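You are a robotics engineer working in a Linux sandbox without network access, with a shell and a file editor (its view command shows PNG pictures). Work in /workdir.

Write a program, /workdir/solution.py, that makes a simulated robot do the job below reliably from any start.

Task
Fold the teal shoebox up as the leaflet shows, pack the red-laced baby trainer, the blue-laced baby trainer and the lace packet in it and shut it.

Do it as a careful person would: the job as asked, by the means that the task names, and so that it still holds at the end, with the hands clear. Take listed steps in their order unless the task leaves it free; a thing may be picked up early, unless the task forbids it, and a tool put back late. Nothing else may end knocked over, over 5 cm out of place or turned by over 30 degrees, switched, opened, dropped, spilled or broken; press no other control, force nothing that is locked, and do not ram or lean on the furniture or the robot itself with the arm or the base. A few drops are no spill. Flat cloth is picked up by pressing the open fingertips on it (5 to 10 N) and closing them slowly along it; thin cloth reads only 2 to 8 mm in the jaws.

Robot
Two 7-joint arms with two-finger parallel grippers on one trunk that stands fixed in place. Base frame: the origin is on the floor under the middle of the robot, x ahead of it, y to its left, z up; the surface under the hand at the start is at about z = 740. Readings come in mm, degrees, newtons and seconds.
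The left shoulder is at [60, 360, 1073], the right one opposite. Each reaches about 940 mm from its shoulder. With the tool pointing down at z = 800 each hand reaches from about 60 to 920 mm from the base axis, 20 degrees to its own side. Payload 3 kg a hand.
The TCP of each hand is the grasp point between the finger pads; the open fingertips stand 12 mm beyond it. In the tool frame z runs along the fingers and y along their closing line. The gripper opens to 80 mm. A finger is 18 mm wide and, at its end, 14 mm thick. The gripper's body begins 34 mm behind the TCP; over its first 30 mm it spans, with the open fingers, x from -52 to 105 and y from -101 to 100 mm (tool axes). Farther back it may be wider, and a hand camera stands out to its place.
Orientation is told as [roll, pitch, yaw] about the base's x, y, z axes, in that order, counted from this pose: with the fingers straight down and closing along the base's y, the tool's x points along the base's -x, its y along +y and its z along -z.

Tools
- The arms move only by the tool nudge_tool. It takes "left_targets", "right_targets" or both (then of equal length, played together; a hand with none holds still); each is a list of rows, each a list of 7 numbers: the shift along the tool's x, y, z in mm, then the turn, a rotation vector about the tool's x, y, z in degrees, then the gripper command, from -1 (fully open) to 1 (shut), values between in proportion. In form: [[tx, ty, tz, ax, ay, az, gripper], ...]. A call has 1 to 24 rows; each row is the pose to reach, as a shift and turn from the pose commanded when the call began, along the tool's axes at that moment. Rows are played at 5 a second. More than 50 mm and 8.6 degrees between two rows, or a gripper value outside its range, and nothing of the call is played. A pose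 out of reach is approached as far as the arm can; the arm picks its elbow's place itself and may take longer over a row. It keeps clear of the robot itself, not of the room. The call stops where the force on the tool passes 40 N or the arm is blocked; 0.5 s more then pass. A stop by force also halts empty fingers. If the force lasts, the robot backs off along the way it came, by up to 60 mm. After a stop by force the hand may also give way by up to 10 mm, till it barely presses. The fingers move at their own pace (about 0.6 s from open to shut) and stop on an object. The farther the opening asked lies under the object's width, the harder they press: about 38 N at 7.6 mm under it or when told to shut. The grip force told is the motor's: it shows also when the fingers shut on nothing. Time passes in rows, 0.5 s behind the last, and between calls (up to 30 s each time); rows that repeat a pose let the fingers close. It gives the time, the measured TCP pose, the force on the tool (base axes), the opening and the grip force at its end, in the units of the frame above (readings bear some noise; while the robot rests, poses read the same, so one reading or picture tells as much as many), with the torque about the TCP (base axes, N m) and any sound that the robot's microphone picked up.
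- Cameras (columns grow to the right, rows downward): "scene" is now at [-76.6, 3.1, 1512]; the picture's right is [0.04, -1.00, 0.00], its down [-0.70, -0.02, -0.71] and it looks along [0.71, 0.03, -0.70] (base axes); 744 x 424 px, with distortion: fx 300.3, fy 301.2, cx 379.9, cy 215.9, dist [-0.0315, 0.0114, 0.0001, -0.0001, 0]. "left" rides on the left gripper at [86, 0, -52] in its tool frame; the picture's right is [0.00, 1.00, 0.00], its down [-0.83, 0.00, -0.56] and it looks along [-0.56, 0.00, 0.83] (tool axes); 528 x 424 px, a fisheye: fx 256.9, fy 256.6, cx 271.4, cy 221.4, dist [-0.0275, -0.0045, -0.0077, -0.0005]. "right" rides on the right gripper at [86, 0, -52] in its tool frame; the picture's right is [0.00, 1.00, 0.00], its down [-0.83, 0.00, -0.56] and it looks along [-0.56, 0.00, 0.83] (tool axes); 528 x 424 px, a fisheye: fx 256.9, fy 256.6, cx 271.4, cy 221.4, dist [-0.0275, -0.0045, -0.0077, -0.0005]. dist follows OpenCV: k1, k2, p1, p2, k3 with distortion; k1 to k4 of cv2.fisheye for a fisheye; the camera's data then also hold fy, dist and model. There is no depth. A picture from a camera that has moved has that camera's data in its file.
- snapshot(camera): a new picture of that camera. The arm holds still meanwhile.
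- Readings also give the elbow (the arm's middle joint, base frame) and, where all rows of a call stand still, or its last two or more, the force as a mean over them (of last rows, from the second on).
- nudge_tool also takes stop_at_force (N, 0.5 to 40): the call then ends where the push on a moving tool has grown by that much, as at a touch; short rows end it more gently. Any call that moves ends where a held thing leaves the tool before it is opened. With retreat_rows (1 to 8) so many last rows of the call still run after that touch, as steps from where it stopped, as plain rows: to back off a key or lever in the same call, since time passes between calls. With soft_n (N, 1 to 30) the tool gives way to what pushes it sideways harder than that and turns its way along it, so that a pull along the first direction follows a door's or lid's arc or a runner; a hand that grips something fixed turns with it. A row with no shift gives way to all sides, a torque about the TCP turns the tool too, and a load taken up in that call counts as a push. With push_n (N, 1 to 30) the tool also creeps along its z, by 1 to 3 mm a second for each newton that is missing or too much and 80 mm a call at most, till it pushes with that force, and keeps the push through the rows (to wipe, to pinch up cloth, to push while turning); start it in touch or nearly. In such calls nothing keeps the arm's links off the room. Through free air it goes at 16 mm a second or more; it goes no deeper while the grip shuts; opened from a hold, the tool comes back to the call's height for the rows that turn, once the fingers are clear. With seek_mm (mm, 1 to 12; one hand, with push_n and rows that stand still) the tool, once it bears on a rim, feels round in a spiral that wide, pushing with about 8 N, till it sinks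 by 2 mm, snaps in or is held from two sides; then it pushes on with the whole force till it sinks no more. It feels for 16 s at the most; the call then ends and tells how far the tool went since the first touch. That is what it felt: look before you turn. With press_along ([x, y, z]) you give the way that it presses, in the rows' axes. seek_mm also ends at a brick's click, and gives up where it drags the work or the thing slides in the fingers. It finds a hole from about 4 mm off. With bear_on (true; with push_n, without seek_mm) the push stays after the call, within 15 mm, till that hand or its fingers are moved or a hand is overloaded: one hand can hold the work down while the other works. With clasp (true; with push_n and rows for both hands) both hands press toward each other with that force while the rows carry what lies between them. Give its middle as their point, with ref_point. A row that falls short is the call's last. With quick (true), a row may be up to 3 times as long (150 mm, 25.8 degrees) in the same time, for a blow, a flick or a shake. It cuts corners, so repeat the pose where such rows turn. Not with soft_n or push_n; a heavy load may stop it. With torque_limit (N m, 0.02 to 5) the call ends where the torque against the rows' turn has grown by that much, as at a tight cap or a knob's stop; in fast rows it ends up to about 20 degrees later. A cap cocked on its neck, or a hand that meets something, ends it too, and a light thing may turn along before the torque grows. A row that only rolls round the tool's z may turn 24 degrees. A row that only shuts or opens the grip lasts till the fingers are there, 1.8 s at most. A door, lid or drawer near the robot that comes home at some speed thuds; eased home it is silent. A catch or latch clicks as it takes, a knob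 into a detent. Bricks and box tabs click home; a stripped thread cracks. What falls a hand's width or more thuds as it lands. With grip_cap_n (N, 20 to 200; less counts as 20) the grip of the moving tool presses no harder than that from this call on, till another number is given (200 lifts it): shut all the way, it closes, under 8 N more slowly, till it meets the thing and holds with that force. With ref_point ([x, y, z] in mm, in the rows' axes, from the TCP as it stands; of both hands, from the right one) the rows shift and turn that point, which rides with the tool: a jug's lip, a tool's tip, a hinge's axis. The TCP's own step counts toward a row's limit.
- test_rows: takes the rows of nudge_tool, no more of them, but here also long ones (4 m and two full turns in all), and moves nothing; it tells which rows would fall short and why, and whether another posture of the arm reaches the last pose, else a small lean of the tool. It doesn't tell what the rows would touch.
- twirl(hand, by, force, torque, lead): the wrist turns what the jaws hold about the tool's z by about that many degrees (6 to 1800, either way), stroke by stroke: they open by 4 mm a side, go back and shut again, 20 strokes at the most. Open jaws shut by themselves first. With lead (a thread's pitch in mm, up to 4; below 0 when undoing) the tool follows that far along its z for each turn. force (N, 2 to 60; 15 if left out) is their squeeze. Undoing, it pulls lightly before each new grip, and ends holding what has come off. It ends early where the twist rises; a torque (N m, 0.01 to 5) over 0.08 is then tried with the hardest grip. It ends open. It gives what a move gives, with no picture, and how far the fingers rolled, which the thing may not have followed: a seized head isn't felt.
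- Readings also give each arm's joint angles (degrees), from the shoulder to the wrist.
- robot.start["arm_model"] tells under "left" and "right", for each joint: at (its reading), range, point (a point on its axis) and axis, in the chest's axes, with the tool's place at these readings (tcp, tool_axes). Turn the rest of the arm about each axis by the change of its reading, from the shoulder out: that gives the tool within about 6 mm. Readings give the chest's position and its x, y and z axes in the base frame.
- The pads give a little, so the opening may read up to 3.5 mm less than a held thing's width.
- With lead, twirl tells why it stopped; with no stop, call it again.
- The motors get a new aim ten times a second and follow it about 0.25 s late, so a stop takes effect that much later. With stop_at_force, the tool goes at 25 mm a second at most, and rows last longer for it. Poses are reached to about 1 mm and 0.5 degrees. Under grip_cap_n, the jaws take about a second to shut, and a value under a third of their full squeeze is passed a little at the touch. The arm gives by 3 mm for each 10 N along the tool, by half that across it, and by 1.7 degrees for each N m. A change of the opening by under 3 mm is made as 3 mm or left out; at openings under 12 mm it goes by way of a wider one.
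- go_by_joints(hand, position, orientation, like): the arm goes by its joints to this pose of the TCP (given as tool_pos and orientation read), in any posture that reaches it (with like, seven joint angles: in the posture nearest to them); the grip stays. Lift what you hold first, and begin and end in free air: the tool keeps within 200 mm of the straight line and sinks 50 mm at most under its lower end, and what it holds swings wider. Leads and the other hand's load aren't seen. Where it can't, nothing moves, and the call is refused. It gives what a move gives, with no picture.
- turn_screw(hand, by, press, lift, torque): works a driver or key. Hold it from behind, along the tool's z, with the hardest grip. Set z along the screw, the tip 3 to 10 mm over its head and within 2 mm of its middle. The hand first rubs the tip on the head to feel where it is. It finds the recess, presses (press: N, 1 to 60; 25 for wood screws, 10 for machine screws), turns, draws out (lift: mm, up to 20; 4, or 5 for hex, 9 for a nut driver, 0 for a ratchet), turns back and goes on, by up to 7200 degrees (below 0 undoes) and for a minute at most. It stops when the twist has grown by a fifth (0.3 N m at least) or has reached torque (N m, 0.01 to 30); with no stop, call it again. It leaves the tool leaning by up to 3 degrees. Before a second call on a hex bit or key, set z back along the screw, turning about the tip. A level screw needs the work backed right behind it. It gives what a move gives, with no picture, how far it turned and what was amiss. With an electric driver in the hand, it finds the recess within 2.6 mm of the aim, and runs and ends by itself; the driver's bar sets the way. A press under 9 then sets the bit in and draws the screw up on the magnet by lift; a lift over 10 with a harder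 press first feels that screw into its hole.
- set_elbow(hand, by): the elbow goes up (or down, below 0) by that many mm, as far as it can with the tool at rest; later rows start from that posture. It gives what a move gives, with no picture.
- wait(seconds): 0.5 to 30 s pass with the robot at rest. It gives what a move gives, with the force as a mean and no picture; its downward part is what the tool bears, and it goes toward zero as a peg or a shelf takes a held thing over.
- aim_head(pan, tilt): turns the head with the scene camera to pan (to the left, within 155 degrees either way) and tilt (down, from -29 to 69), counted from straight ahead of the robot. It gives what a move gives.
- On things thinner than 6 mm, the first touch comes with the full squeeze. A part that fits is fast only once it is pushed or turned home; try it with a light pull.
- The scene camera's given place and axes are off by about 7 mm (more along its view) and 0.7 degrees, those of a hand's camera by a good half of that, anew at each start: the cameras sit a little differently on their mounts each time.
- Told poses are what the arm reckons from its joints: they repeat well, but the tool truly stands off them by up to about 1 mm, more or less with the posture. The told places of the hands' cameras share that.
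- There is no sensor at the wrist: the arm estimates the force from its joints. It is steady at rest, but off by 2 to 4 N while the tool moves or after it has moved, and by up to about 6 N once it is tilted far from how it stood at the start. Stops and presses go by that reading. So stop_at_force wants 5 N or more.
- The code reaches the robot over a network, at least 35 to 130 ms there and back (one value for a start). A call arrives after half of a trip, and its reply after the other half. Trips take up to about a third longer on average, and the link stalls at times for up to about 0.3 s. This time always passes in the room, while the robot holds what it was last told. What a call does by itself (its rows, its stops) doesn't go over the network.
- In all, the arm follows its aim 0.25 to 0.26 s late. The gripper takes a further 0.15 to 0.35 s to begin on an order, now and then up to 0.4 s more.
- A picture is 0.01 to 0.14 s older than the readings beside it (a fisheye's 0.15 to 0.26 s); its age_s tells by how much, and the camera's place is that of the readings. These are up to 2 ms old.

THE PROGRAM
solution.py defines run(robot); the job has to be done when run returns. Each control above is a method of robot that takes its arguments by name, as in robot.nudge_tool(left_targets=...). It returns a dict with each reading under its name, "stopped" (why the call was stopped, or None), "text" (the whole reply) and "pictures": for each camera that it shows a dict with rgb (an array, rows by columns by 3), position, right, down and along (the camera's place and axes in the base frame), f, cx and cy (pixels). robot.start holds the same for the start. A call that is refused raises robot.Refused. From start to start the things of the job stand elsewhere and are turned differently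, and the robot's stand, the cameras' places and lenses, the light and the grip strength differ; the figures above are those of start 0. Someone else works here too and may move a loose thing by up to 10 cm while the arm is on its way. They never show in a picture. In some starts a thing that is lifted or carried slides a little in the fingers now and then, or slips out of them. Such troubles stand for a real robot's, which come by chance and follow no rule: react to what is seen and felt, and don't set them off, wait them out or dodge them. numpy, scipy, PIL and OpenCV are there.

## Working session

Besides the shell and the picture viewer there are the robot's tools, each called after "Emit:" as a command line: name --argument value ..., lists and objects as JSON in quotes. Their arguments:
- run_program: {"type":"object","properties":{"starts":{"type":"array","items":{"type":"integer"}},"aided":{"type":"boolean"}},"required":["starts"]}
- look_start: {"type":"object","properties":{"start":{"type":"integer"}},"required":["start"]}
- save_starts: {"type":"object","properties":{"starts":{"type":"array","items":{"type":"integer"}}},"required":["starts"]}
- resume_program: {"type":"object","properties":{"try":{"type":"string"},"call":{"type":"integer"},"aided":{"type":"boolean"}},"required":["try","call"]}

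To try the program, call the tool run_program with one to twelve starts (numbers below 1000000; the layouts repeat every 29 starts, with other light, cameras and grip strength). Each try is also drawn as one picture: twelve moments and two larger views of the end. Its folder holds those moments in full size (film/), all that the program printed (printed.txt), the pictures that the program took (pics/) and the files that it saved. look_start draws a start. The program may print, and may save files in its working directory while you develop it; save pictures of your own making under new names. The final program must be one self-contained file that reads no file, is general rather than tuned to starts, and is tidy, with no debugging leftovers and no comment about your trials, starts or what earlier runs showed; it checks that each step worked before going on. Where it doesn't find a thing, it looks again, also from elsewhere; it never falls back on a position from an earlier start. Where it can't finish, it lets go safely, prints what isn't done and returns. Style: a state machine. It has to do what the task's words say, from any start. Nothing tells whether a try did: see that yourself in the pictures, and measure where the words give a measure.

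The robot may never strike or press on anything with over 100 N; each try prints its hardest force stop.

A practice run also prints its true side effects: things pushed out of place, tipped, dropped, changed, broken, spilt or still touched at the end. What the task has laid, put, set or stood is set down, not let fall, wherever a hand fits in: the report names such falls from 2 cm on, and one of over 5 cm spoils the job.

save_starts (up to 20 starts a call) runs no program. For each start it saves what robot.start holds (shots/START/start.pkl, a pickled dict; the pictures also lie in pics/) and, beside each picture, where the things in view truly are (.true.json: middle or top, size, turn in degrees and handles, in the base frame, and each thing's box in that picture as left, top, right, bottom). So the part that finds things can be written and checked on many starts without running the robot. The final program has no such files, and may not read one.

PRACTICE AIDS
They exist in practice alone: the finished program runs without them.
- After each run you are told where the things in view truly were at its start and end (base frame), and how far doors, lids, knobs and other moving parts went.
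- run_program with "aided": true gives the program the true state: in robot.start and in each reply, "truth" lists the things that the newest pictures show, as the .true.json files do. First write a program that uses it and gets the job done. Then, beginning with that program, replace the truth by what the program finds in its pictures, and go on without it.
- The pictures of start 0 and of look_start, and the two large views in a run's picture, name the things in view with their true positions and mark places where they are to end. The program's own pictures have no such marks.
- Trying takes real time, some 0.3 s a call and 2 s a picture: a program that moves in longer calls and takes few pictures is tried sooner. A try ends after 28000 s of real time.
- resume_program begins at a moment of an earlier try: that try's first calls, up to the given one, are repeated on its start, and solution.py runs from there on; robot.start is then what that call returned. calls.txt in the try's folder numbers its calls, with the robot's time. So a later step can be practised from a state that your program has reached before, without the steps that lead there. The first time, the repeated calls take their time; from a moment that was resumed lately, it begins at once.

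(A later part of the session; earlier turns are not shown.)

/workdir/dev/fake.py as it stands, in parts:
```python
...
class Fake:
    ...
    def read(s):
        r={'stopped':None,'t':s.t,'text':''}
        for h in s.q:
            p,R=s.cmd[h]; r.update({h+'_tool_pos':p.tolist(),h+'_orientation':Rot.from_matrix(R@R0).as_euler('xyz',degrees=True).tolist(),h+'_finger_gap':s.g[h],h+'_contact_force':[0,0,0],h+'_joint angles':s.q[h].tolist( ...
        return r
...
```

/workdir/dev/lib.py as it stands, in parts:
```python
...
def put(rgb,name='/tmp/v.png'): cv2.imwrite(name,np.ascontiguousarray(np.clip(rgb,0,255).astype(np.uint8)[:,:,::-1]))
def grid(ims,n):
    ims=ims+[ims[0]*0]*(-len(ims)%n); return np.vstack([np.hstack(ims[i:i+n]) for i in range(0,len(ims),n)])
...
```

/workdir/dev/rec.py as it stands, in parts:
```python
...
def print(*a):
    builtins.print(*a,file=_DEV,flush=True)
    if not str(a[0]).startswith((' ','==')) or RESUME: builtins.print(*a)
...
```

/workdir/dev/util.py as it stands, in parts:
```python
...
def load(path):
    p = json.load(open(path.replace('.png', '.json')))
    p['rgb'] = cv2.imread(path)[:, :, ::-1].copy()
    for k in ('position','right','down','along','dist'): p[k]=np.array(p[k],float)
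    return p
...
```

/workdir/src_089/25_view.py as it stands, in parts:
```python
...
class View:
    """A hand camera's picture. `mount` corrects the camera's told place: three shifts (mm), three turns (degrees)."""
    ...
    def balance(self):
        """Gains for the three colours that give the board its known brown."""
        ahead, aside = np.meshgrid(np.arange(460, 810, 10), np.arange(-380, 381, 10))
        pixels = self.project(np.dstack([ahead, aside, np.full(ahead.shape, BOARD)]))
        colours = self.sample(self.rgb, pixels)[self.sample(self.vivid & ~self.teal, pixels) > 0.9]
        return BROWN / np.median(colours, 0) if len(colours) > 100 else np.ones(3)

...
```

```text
truly, parts that move: teal shoebox tuck flap turns from 90 (shut) to 0 (open) degrees: 0 at the start, -0.3 to 114 on the way, 89.1 at the end; teal shoebox right lid wing turns from 90 (shut) to 0 (open) degrees: 0 at the start, 0 to 172 on the way, 93.1 at the end; teal shoebox lid turns from 90 (shut) to 0 (open) degrees: 0 at the start, -0.2 to 90.4 on the way, 90.2 at the end; teal shoebox front wall turns from 90 (shut) to 0 (open) degrees: 0 at the start, 0 to 126.4 on the way, 89.5 at the end; teal shoebox right front ear turns from 90 (shut) to 0 (open) degrees: -0 at the start, -0 to 172 on the way, 89.5 at the end; teal shoebox left lid wing turns from 90 (shut) to 0 (open) degrees: 0 at the start, 0 to 172 on the way, 94.6 at the end; teal shoebox left front ear turns from 90 (shut) to 0 (open) degrees: -0 at the start, -0 to 172 on the way, 89.5 at the end; teal shoebox right back ear turns from 90 (shut) to 0 (open) degrees: 0 at the start, -28.7 to 163.2 on the way, 89.5 at the end
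The box is folded, packed and shut.

start 1024: the program ran to its end; ended at 770 s after 440 calls; force stops 0; side effects: none; picture: runs/094_start1024/film.png
truly, at the start (base frame, mm): teal shoebox middle [580.0, -10.0, 747.0], turned -90.0 degrees; red-laced baby trainer middle [766.0, 187.0, 766.0], turned 71.0 degrees; teal shoebox inside top [584.0, -10.0, 748.0], turned -90.0 degrees; blue-laced baby trainer middle [777.0, -222.0, 766.0], turned -25.0 degrees; lace packet middle [591.0, -251.0, 755.0], turned -64.0 degrees; teal shoebox right inner wall middle [580.0, -186.0, 747.0], turned to -0.0 degrees (shut 90.0, open 0.0); teal shoebox right wall top middle [580.0, -156.0, 747.0], turned to -0.0 degrees (shut 90.0, open 0.0); teal shoebox right outer wall middle [580.0, -125.0, 747.0], turned to 0.0 degrees (shut 90.0, open 0.0); teal shoebox right back ear middle [663.0, -118.0, 747.0], turned to 0.0 degrees (shut 90.0, open 0.0); teal shoebox right front ear middle [497.0, -118.0, 747.0], turned to -0.0 degrees (shut 90.0, open 0.0); teal shoebox right lid wing middle [750.0, -109.0, 747.0], turned to 0.0 degrees (shut 90.0, open 0.0); teal shoebox left inner wall middle [580.0, 165.0, 747.0], turned to -0.0 degrees (shut 90.0, open 0.0); teal shoebox left wall top middle [580.0, 135.0, 747.0], turned to -0.0 degrees (shut 90.0, open 0.0); teal shoebox left back ear middle [663.0, 98.0, 747.0], turned to 0.0 degrees (shut 90.0, open 0.0); teal shoebox left outer wall middle [580.0, 104.0, 747.0], turned to 0.0 degrees (shut 90.0, open 0.0); teal shoebox back wall middle [665.0, -10.0, 747.0], turned to -0.0 degrees (shut 90.0, open 0.0)
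truly, at the end (base frame, mm): teal shoebox right wall top middle [557.0, -63.0, 804.0], turned to 87.3 degrees (shut 90.0, open 0.0); teal shoebox left wall top middle [542.0, 104.0, 804.0], turned to 89.7 degrees (shut 90.0, open 0.0); teal shoebox right lid wing middle [556.0, -56.0, 781.0], turned to 93.5 degrees (shut 90.0, open 0.0); teal shoebox left lid wing middle [542.0, 95.0, 781.0], turned to 96.8 degrees (shut 90.0, open 0.0); teal shoebox right outer wall middle [557.0, -65.0, 776.0], turned to 89.5 degrees (shut 90.0, open 0.0); teal shoebox left outer wall middle [542.0, 106.0, 776.0], turned to 89.6 degrees (shut 90.0, open 0.0); teal shoebox right inner wall middle [557.0, -60.0, 776.0], turned to 91.9 degrees (shut 90.0, open 0.0); teal shoebox left inner wall middle [542.0, 101.0, 776.0], turned to 90.6 degrees (shut 90.0, open 0.0); teal shoebox lid middle [550.0, 20.0, 802.0], turned to 91.5 degrees (shut 90.0, open 0.0); teal shoebox front wall middle [493.0, 15.0, 775.0], turned to 89.4 degrees (shut 90.0, open 0.0); packing kit board middle [656.0, -10.0, 743.0], turned -90.0 degrees
truly, parts that move: teal shoebox right inner wall turns from 90 (shut) to 0 (open) degrees: -0 at the start, -0 to 104.6 on the way, 91.9 at the end; teal shoebox right wall top turns from 90 (shut) to 0 (open) degrees: -0 at the start, -0.1 to 100.5 on the way, 87.3 at the end; teal shoebox right outer wall turns from 90 (shut) to 0 (open) degrees: 0 at the start, -3.1 to 90.5 on the way, 89.5 at the end; teal shoebox right back ear turns from 90 (shut) to 0 (open) degrees: 0 at the start, -33.1 to 161.2 on the way, 89.5 at the end; teal shoebox right front ear turns from 90 (shut) to 0 (open) degrees: -0 at the start, -0 to 172 on the way, 89.5 at the end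; teal shoebox right lid wing turns from 90 (shut) to 0 (open) degrees: 0 at the start, 0 to 172 on the way, 93.5 at the end; teal shoebox left inner wall turns from 90 (shut) to 0 (open) degrees: -0 at the start, -0 to 103.1 on the way, 90.6 at the end; teal shoebox left wall top turns from 90 (shut) to 0 (open) degrees: -0 at the start, -0.1 to 103.7 on the way, 89.7 at the end
The box is folded, packed and shut.

start 1025: the program ran to its end; ended at 731 s after 414 calls; force stops 0; side effects: none; picture: runs/094_start1025/film.png
truly, at the start (base frame, mm): teal shoebox middle [619.0, -70.0, 747.0], turned 24.0 degrees; red-laced baby trainer middle [750.0, 168.0, 766.0], turned 95.0 degrees; teal shoebox inside top [617.0, -67.0, 748.0], turned 24.0 degrees; blue-laced baby trainer middle [704.0, -309.0, 766.0], turned -90.0 degrees; lace packet middle [450.0, -325.0, 755.0], turned -131.0 degrees; teal shoebox left front ear middle [554.0, -190.0, 747.0], turned to -0.0 degrees (shut 90.0, open 0.0); teal shoebox tuck flap middle [518.0, 156.0, 747.0], turned to 0.0 degrees (shut 90.0, open 0.0); teal shoebox lid middle [550.0, 83.0, 747.0], turned to 0.0 degrees (shut 90.0, open 0.0); teal shoebox right lid wing middle [640.0, 125.0, 747.0], turned to 0.0 degrees (shut 90.0, open 0.0); teal shoebox left inner wall middle [458.0, -142.0, 747.0], turned to -0.0 degrees (shut 90.0, open 0.0); teal shoebox left wall top middle [486.0, -129.0, 747.0], turned to -0.0 degrees (shut 90.0, open 0.0); teal shoebox left outer wall middle [514.0, -117.0, 747.0], turned to 0.0 degrees (shut 90.0, open 0.0); teal shoebox front wall middle [653.0, -147.0, 747.0], turned to 0.0 degrees (shut 90.0, open 0.0); teal shoebox left lid wing middle [459.0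, 45.0, 747.0], turned to 0.0 degrees (shut 90.0, open 0.0); teal shoebox back wall middle [584.0, 7.0, 747.0], turned to -0.0 degrees (shut 90.0, open 0.0); teal shoebox right back ear middle [684.0, 50.0, 747.0], turned to 0.0 degrees (shut 90.0, open 0.0)
truly, at the end (base frame, mm): teal shoebox left wall top middle [497.0, 40.0, 804.0], turned to 91.9 degrees (shut 90.0, open 0.0); teal shoebox right wall top middle [514.0, -126.0, 804.0], turned to 87.3 degrees (shut 90.0, open 0.0); teal shoebox left lid wing middle [498.0, 31.0, 781.0], turned to 99.6 degrees (shut 90.0, open 0.0); teal shoebox right lid wing middle [513.0, -119.0, 781.0], turned to 92.3 degrees (shut 90.0, open 0.0); teal shoebox left outer wall middle [497.0, 43.0, 776.0], turned to 89.6 degrees (shut 90.0, open 0.0); teal shoebox left inner wall middle [498.0, 38.0, 776.0], turned to 88.5 degrees (shut 90.0, open 0.0); teal shoebox right outer wall middle [514.0, -129.0, 776.0], turned to 89.5 degrees (shut 90.0, open 0.0); teal shoebox right inner wall middle [514.0, -124.0, 776.0], turned to 92.0 degrees (shut 90.0, open 0.0); teal shoebox lid middle [506.0, -43.0, 802.0], turned to 91.4 degrees (shut 90.0, open 0.0); teal shoebox front wall middle [450.0, -49.0, 775.0], turned to 89.4 degrees (shut 90.0, open 0.0); packing kit board middle [613.0, -49.0, 743.0], turned -89.0 degrees
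truly, parts that move: teal shoebox left front ear turns from 90 (shut) to 0 (open) degrees: -0 at the start, -0 to 172 on the way, 89.5 at the end; teal shoebox tuck flap turns from 90 (shut) to 0 (open) degrees: 0 at the start, 0 to 114 on the way, 88 at the end; teal shoebox lid turns from 90 (shut) to 0 (open) degrees: 0 at the start, -0.1 to 91.5 on the way, 91.4 at the end; teal shoebox right lid wing turns from 90 (shut) to 0 (open) degrees: 0 at the start, 0 to 172 on the way, 92.3 at the end; teal shoebox left inner wall turns from 90 (shut) to 0 (open) degrees: -0 at the start, -0 to 95.2 on the way, 88.5 at the end; teal shoebox left wall top turns from 90 (shut) to 0 (open) degrees: -0 at the start, -0.1 to 103.6 on the way, 91.9 at the end; teal shoebox left outer wall turns from 90 (shut) to 0 (open) degrees: 0 at the start, -2.6 to 90.5 on the way, 89.6 at the end; teal shoebox front wall turns from 90 (shut) to 0 (open) degrees: 0 at the start, 0 to 126.4 on the way, 89.4 at the end
The box is folded, packed and shut.

start 1027: the program ran to its end; ended at 830 s after 459 calls; force stops 0; side effects: none; picture: runs/094_start1027/film.png
truly, at the start (base frame, mm): teal shoebox middle [561.0, 32.0, 747.0], turned -127.0 degrees; red-laced baby trainer middle [667.0, 293.0, 766.0], turned 76.0 degrees; teal shoebox inside top [564.0, 30.0, 748.0], turned -127.0 degrees; blue-laced baby trainer middle [726.0, -265.0, 766.0], turned 131.0 degrees; lace packet middle [534.0, -303.0, 755.0], turned -40.0 degrees; teal shoebox left front ear middle [560.0, 168.0, 747.0], turned to -0.0 degrees (shut 90.0, open 0.0); teal shoebox left inner wall middle [667.0, 172.0, 747.0], turned to -0.0 degrees (shut 90.0, open 0.0); teal shoebox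 left wall top middle [649.0, 148.0, 747.0], turned to -0.0 degrees (shut 90.0, open 0.0); teal shoebox left outer wall middle [630.0, 123.0, 747.0], turned to 0.0 degrees (shut 90.0, open 0.0); teal shoebox front wall middle [494.0, 83.0, 747.0], turned to 0.0 degrees (shut 90.0, open 0.0); teal shoebox right lid wing middle [636.0, -149.0, 747.0], turned to 0.0 degrees (shut 90.0, open 0.0); teal shoebox right back ear middle [562.0, -104.0, 747.0], turned to 0.0 degrees (shut 90.0, open 0.0); teal shoebox left back ear middle [692.0, 68.0, 747.0], turned to 0.0 degrees (shut 90.0, open 0.0); teal shoebox right inner wall middle [455.0, -108.0, 747.0], turned to -0.0 degrees (shut 90.0, open 0.0); packing kit board middle [610.0, 25.0, 743.0], turned -90.0 degrees; teal shoebox right wall top middle [473.0, -84.0, 747.0], turned to -0.0 degrees (shut 90.0, open 0.0)
truly, at the end (base frame, mm): teal shoebox right wall top middle [515.0, -91.0, 804.0], turned to 87.0 degrees (shut 90.0, open 0.0); teal shoebox left wall top middle [498.0, 75.0, 804.0], turned to 92.2 degrees (shut 90.0, open 0.0); teal shoebox right lid wing middle [514.0, -84.0, 781.0], turned to 92.7 degrees (shut 90.0, open 0.0); teal shoebox left lid wing middle [498.0, 66.0, 781.0], turned to 98.3 degrees (shut 90.0, open 0.0); teal shoebox left outer wall middle [498.0, 77.0, 776.0], turned to 89.6 degrees (shut 90.0, open 0.0); teal shoebox right outer wall middle [516.0, -94.0, 776.0], turned to 89.5 degrees (shut 90.0, open 0.0); teal shoebox right inner wall middle [515.0, -89.0, 776.0], turned to 92.3 degrees (shut 90.0, open 0.0); teal shoebox left inner wall middle [498.0, 73.0, 776.0], turned to 88.2 degrees (shut 90.0, open 0.0); teal shoebox lid middle [507.0, -8.0, 802.0], turned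 to 91.4 degrees (shut 90.0, open 0.0); teal shoebox front wall middle [451.0, -14.0, 775.0], turned to 89.4 degrees (shut 90.0, open 0.0); teal shoebox back wall middle [562.0, -2.0, 776.0], turned to 90.8 degrees (shut 90.0, open 0.0); packing kit board middle [611.0, 25.0, 743.0], turned -90.0 degrees
truly, parts that move: teal shoebox left front ear turns from 90 (shut) to 0 (open) degrees: -0 at the start, -0 to 172 on the way, 89.5 at the end; teal shoebox left inner wall turns from 90 (shut) to 0 (open) degrees: -0 at the start, -0 to 105 on the way, 88.2 at the end; teal shoebox left wall top turns from 90 (shut) to 0 (open) degrees: -0 at the start, -0.1 to 103.4 on the way, 92.2 at the end; teal shoebox left outer wall turns from 90 (shut) to 0 (open) degrees: 0 at the start, -2.5 to 90.5 on the way, 89.6 at the end; teal shoebox front wall turns from 90 (shut) to 0 (open) degrees: 0 at the start, 0 to 125.2 on the way, 89.4 at the end; teal shoebox right lid wing turns from 90 (shut) to 0 (open) degrees: 0 at the start, 0 to 172 on the way, 92.7 at the end; teal shoebox right back ear turns from 90 (shut) to 0 (open) degrees: 0 at the start, -28.3 to 163.3 on the way, 89.5 at the end; teal shoebox left back ear turns from 90 (shut) to 0 (open) degrees: 0 at the start, -28.3 to 162.3 on the way, 89.5 at the end
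The box is folded, packed and shut.

start 1028: the program ran to its end; ended at 971 s after 578 calls; force stops 0; side effects: none; picture: runs/094_start1028/film.png
truly, at the start (base frame, mm): teal shoebox middle [585.0, 25.0, 747.0], turned -90.0 degrees; red-laced baby trainer middle [769.0, 258.0, 766.0], turned 121.0 degrees; teal shoebox inside top [589.0, 25.0, 748.0], turned -90.0 degrees; blue-laced baby trainer middle [721.0, -239.0, 766.0], turned 5.0 degrees; lace packet middle [545.0, -328.0, 755.0], turned 105.0 degrees; teal shoebox left outer wall middle [585.0, 139.0, 747.0], turned to 0.0 degrees (shut 90.0, open 0.0); teal shoebox left wall top middle [585.0, 170.0, 747.0], turned to -0.0 degrees (shut 90.0, open 0.0); teal shoebox left front ear middle [502.0, 133.0, 747.0], turned to -0.0 degrees (shut 90.0, open 0.0); teal shoebox left inner wall middle [585.0, 201.0, 747.0], turned to -0.0 degrees (shut 90.0, open 0.0); teal shoebox left back ear middle [668.0, 133.0, 747.0], turned to 0.0 degrees (shut 90.0, open 0.0); teal shoebox front wall middle [501.0, 25.0, 747.0], turned to 0.0 degrees (shut 90.0, open 0.0); teal shoebox right inner wall middle [585.0, -151.0, 747.0], turned to -0.0 degrees (shut 90.0, open 0.0); teal shoebox right front ear middle [502.0, -83.0, 747.0], turned to -0.0 degrees (shut 90.0, open 0.0); teal shoebox right wall top middle [585.0, -120.0, 747.0], turned to -0.0 degrees (shut 90.0, open 0.0); packing kit board middle [660.0, 25.0, 743.0], turned -90.0 degrees; teal shoebox back wall middle [670.0, 25.0, 747.0], turned to -0.0 degrees (shut 90.0, open 0.0)
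truly, at the end (base frame, mm): teal shoebox right wall top middle [569.0, -89.0, 804.0], turned to 88.3 degrees (shut 90.0, open 0.0); teal shoebox left wall top middle [546.0, 77.0, 804.0], turned to 87.7 degrees (shut 90.0, open 0.0); teal shoebox right lid wing middle [567.0, -81.0, 781.0], turned to 93.3 degrees (shut 90.0, open 0.0); teal shoebox right outer wall middle [569.0, -91.0, 776.0], turned to 89.5 degrees (shut 90.0, open 0.0); teal shoebox right inner wall middle [569.0, -86.0, 776.0], turned to 90.9 degrees (shut 90.0, open 0.0); teal shoebox left lid wing middle [547.0, 68.0, 781.0], turned to 98.8 degrees (shut 90.0, open 0.0); teal shoebox left outer wall middle [546.0, 79.0, 776.0], turned to 89.6 degrees (shut 90.0, open 0.0); teal shoebox left inner wall middle [547.0, 75.0, 776.0], turned to 92.4 degrees (shut 90.0, open 0.0); teal shoebox lid middle [558.0, -6.0, 802.0], turned to 91.3 degrees (shut 90.0, open 0.0); teal shoebox front wall middle [502.0, -13.0, 775.0], turned to 89.4 degrees (shut 90.0, open 0.0); packing kit board middle [661.0, 25.0, 743.0], turned -90.0 degrees
truly, parts that move: teal shoebox left outer wall turns from 90 (shut) to 0 (open) degrees: 0 at the start, -3.6 to 90.5 on the way, 89.6 at the end; teal shoebox left wall top turns from 90 (shut) to 0 (open) degrees: -0 at the start, -0.1 to 103.7 on the way, 87.7 at the end; teal shoebox left front ear turns from 90 (shut) to 0 (open) degrees: -0 at the start, -0.1 to 172 on the way, 89.5 at the end; teal shoebox left inner wall turns from 90 (shut) to 0 (open) degrees: -0 at the start, -0 to 98.1 on the way, 92.4 at the end; teal shoebox left back ear turns from 90 (shut) to 0 (open) degrees: 0 at the start, -30 to 163 on the way, 89.5 at the end; teal shoebox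 front wall turns from 90 (shut) to 0 (open) degrees: 0 at the start, 0 to 125.6 on the way, 89.4 at the end; teal shoebox right inner wall turns from 90 (shut) to 0 (open) degrees: -0 at the start, -0 to 105.1 on the way, 90.9 at the end; teal shoebox right front ear turns from 90 (shut) to 0 (open) degrees: -0 at the start, -0 to 172 on the way, 89.5 at the end
Trying to pack the red-laced trainer: the thing has slipped out of the fingers.
Trying to pack the lace packet: the lace packet has shifted in the fingers.
Trying to pack the lace packet: the lace packet has shifted in the fingers.
Trying to pack the lace packet: the lace packet has shifted in the fingers.
Trying to pack the lace packet: the lace packet has shifted in the fingers.
The box is folded, packed and shut.
```

```bash
cd /workdir; cp -r src src_094; cmp solution.py runs/094_start1019/solution.py && echo same; ls runs/094_start1019/pics | tail -42 | tr '\n' ' '; echo; sed -n '/^3[0-9][0-9] /p' runs/094_start1019/calls.txt | cut -c1-40 | tr '\n' ';' | cut -c1-2600
```

```text
same
422_right.json 422_right.png 430_left.json 430_left.png 431_right.json 431_right.png 436_left.json 436_left.png 437_right.json 437_right.png 441_right.json 441_right.png 448_left.json 448_left.png 449_right.json 449_right.png 455_left.json 455_left.png 456_right.json 456_right.png 460_right.json 460_right.png 467_left.json 467_left.png 468_right.json 468_right.png 473_left.json 473_left.png 474_right.json 474_right.png 478_right.json 478_right.png 486_left.json 486_left.png 487_right.json 487_right.png 492_left.json 492_left.png 493_right.json 493_right.png 497_right.json 497_right.png 
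300 555.4 s nudge_tool;301 558.3 s go_by_joints;302 559.7 s nudge_tool;303 562.3 s go_by_joints;304 563.1 s nudge_tool;305 563.3 s snapshot;306 563.5 s snapshot;307 566.1 s go_by_joints;308 566.9 s nudge_tool;309 569.6 s go_by_joints;310 570.4 s nudge_tool;311 570.5 s snapshot;312 570.7 s snapshot;313 571.8 s nudge_tool;314 577.2 s nudge_tool;315 582.8 s nudge_tool;316 586.2 s go_by_joints;317 587.8 s nudge_tool;318 590.3 s go_by_joints;319 591.1 s nudge_tool;320 591.2 s snapshot;321 591.4 s snapshot;322 592.8 s nudge_tool;323 595.4 s nudge_tool;324 597.2 s nudge_tool;325 597.4 s snapshot;326 598.8 s nudge_tool;327 599.0 s snapshot;328 601.3 s nudge_tool;329 603.7 s nudge_tool;330 603.8 s snapshot;331 606.2 s nudge_tool;332 607.8 s nudge_tool;333 612.7 s nudge_tool;334 612.8 s snapshot;335 614.2 s nudge_tool;336 615.9 s nudge_tool;337 618.3 s nudge_tool;338 620.3 s nudge_tool;339 621.4 s go_by_joints;340 622.2 s nudge_tool;341 625.1 s go_by_joints;342 626.5 s nudge_tool;343 626.6 s snapshot;344 626.8 s snapshot;345 629.4 s go_by_joints;346 630.2 s nudge_tool;347 632.8 s go_by_joints;348 633.6 s nudge_tool;349 633.7 s snapshot;350 633.9 s snapshot;351 634.9 s nudge_tool;352 636.7 s nudge_tool;353 638.5 s nudge_tool;354 638.6 s snapshot;355 641.2 s nudge_tool;356 643.6 s nudge_tool;357 646.2 s go_by_joints;358 647.1 s nudge_tool;359 650.3 s go_by_joints;360 651.6 s nudge_tool;361 651.8 s snapshot;362 651.9 s snapshot;363 654.7 s go_by_joints;364 655.5 s nudge_tool;365 658.1 s go_by_joints;366 659.0 s nudge_tool;367 659.1 s snapshot;368 659.3 s snapshot;369 660.3 s nudge_tool;370 662.0 s nudge_tool;371 663.8 s nudge_tool;372 663.9 s snapshot;373 666.5 s nudge_tool;374 668.9 s nudge_tool;375 671.5 s go_by_joints;376 672.3 s nudge_tool;377 674.9 s go_by_joints;378 676.2 s nudge_tool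;379 676.3 s snapshot;380 676.5 s snapshot;381 679.1 s go_by_joints;382 680.0 s nudge_tool;383 682.5 s go_by_joints;384 683.3 s nudge_tool;385 683.5 s snapshot;386 683.6 s snapshot;387 684.7 s nudge_tool;388 686.3 s nudge_tool;389 688.1 s nudge_tool;390 688.3 s snapshot;391 690.9 s nudge_tool;392 692.5 s nudge_tool;393 695.1 s go_by_joints;394 695.9 s nudge_tool;395 698.5 s go_by_joints;396 699.8 s nudge_tool;397 700.0 s snapshot;398 700.1 s snapshot;399 702.7 s go_by_joints;
```

View /workdir/runs/094_start1019/film.png

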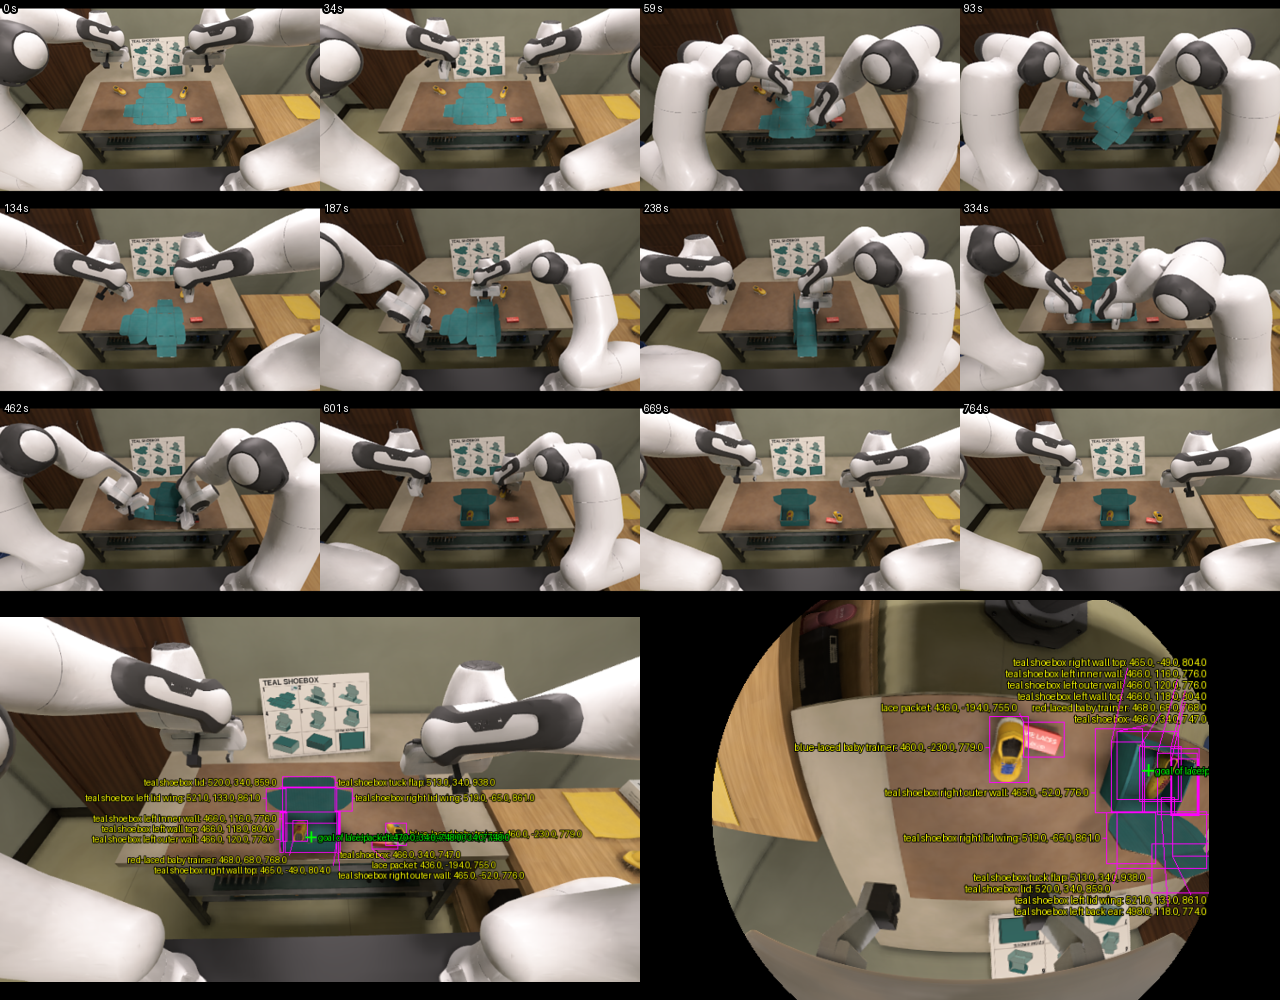

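```bash
cd /workdir; ls runs/094_start1019/pics | grep png | sed -n '/^3[4-9]\|^40/p' | tr '\n' ' '; echo; ls runs/094_start1028/pics | grep png | tail -45 | tr '\n' ' '; cat dev/lib.py | head -40
```

```text
340_left.png 342_left.png 344_left.png 352_left.png 353_right.png 359_left.png 360_right.png 368_left.png 369_right.png 373_right.png 375_right.png 379_right.png 383_right.png 392_left.png 393_right.png 399_left.png 400_right.png 404_right.png 
449_right.png 451_right.png 461_left.png 462_right.png 468_left.png 469_right.png 473_right.png 475_right.png 478_right.png 481_right.png 483_right.png 494_left.png 495_right.png 500_left.png 501_right.png 505_right.png 507_right.png 510_right.png 513_right.png 515_right.png 526_left.png 527_right.png 532_left.png 533_right.png 537_right.png 539_right.png 542_right.png 545_right.png 547_right.png 558_left.png 559_right.png 564_left.png 565_right.png 569_right.png 571_right.png 574_right.png 577_right.png 579_right.png 581_right.png 590_left.png 591_right.png 610_right.png 616_left.png 636_left.png 637_right.png import glob,pickle,json,time,sys
exec(''.join(open(f).read() for f in sorted(glob.glob('/workdir/src/*.py'))))
def shot(s):
    st=pickle.load(open(f'/workdir/shots/{s}/start.pkl','rb')); T={}
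    for c in('scene','left','right'): T.update({t['name']:t for t in json.load(open(f'/workdir/shots/{s}/pics/000_{c}.true.json'))['things']})
    return st,T
def put(rgb,name='/tmp/v.png'): cv2.imwrite(name,np.ascontiguousarray(np.clip(rgb,0,255).astype(np.uint8)[:,:,::-1]))
def grid(ims,n):
    ims=ims+[ims[0]*0]*(-len(ims)%n); return np.vstack([np.hstack(ims[i:i+n]) for i in range(0,len(ims),n)])
def startview(st,h):
    p=st['pictures'][h]; return View(p,np.zeros(6),View(p,np.zeros(6)).balance())
def recs(run): return pickle.load(open(f'/workdir/runs/{run}/rec.pkl','rb'))
def state(run):
    return pickle.load(open(sorted(glob.glob(f'/workdir/runs/{run}/state_*.pkl'),key=lambda p:int(p.split('_')[-1][:-4]))[-1],'rb'))
def rview(r,D):
    p=dict(r['pic']); p['rgb']=cv2.imdecode(p['rgb'],1); h=r['hand']
    return View(p,D['mounts'][h],View(D['first']['pictures'][h],np.zeros(6)).balance())
def overlay(v,b,n=''):
    im=np.clip(v.rgb*1.3,0,255).astype(np.uint8).copy()
    if b:
        d=b.silhouette(v); im[v.card&~d]=(255,0,255); im[d&v.vivid&~v.teal]=(255,255,0)
    cv2.putText(im,str(n),(5,20),0,0.7,(255,255,255),2); return im
```

```bash
cd /workdir; python3 - <<'E'
exec(open('dev/lib.py').read())
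ims=[]
for r,ns in (('094_start1019',(379,383,404)),('094_start1028',(478,481,483))):
    for n in ns:
        im=cv2.imread(f'runs/{r}/pics/{n}_right.png')[:,:,::-1].copy(); cv2.putText(im,f'{r[-4:]} {n}',(5,20),0,0.7,(255,255,255),2); ims.append(im[:,64:484])
put(grid(ims,3))
E
```

```text
(no output)
```

View /tmp/v.png

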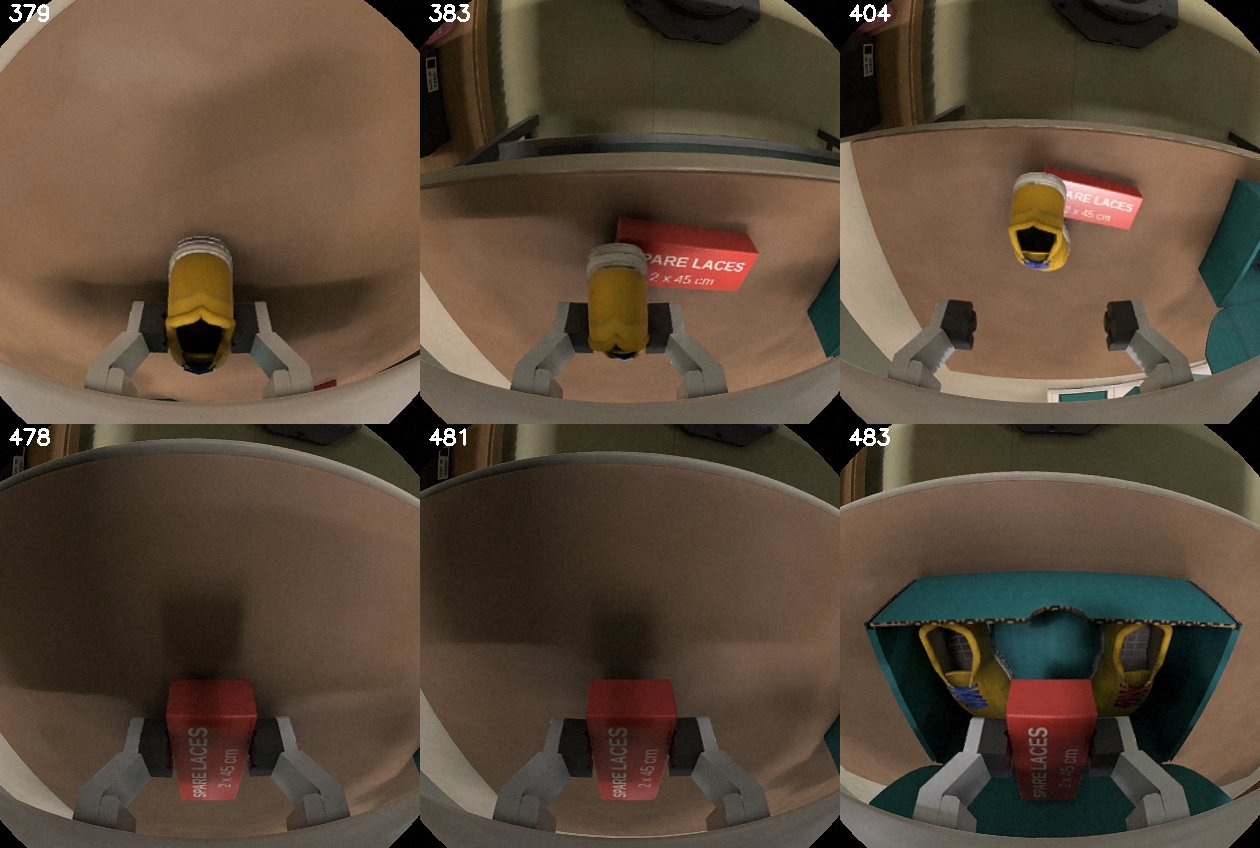

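```bash
cd /workdir; cat > dev/pics.py <<'E'
exec(open('/workdir/dev/lib.py').read())
def pview(run,n,hand,gains=None):
    j=json.load(open(f'/workdir/runs/{run}/pics/{n:03d}_{hand}.json')); p=dict(j); p['rgb']=cv2.imread(f'/workdir/runs/{run}/pics/{n:03d}_{hand}.png')[:,:,::-1]
    if gains is None: gains=pview(run,0,hand,1.0).balance()
    return View(p,np.zeros(6),gains)
E
cat runs/094_start1028/pics/478_right.json | cut -c1-400; ls runs/094_start1028/pics | head -4; python3 - <<'E'
exec(open('/workdir/dev/pics.py').read())
for n in (478,481,483,510,513,515,542,545,547,574,577,579,581,446,449,451):
    try: v=pview('094_start1028',n,'right')
    except Exception as e: print(n,type(e)); continue
    col,row=272,318
    strip=np.s_[:,col-5:col+6]; c=v.red[strip].mean(1)>0.3; L=v.rgb[strip][...,0].mean(1)
    f=cv2.morphologyEx(np.uint8(c&(L>0.5*L[row]))[:,None],cv2.MORPH_CLOSE,np.ones((25,1)))[:,0]
    print(n,row-np.argmin(f[row::-1]),row+np.argmin(f[row:]),'L',int(L[row]),''.join('#' if x else '.' for x in c[236:400:2]),[int(x) for x in L[252:284:5]])
E
```

```text
{"position": [446.8, -271.2, 818.6], "right": [-0.0475, 0.9989, -0.0011], "down": [0.826, 0.04, 0.5622], "along": [0.5617, 0.0258, -0.8269], "f": 256.9, "cx": 271.4, "cy": 221.4, "fy": 256.6, "dist": [-0.0275, -0.0045, -0.0077, -0.0005], "model": "fisheye", "age_s": 0.207}
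000_left.json
000_left.png
000_right.json
000_right.png
478 255 377 L 84 .........##############################################################........... [24, 54, 65, 72, 79, 79, 81]
481 253 377 L 74 .........##############################################################........... [29, 89, 91, 92, 94, 96, 97]
483 253 362 L 108 .........#############################################################............ [23, 195, 202, 208, 207, 206, 204]
510 254 377 L 90 .........##############################################################........... [26, 54, 68, 76, 83, 87, 89]
513 252 377 L 97 .........##############################################################........... [43, 113, 111, 115, 117, 117, 117]
515 252 365 L 101 .........#############################################################............ [32, 192, 195, 200, 199, 196, 193]
542 255 378 L 87 ........###############################################################........... [24, 56, 65, 74, 79, 82, 86]
545 253 378 L 86 .........##############################################################........... [34, 99, 102, 102, 104, 106, 107]
547 253 362 L 106 .........#############################################################............ [20, 188, 196, 199, 199, 200, 196]
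574 256 377 L 91 .........##############################################################........... [25, 52, 62, 73, 81, 83, 85]
577 255 377 L 94 ..........#############################################################........... [40, 96, 112, 111, 114, 116, 118]
579 254 366 L 84 ..........#########################################################............... [18, 173, 189, 191, 189, 186, 184]
581 254 369 L 73 .........##########################################################............... [11, 146, 158, 162, 164, 161, 162]
446 261 377 L 101 .........##############################################################........... [21, 45, 52, 67, 70, 74, 73]
449 253 378 L 87 .........##############################################################........... [36, 100, 103, 105, 106, 106, 107]
451 253 346 L 108 .........#############################################################............ [23, 190, 196, 199, 197, 197, 195]
```

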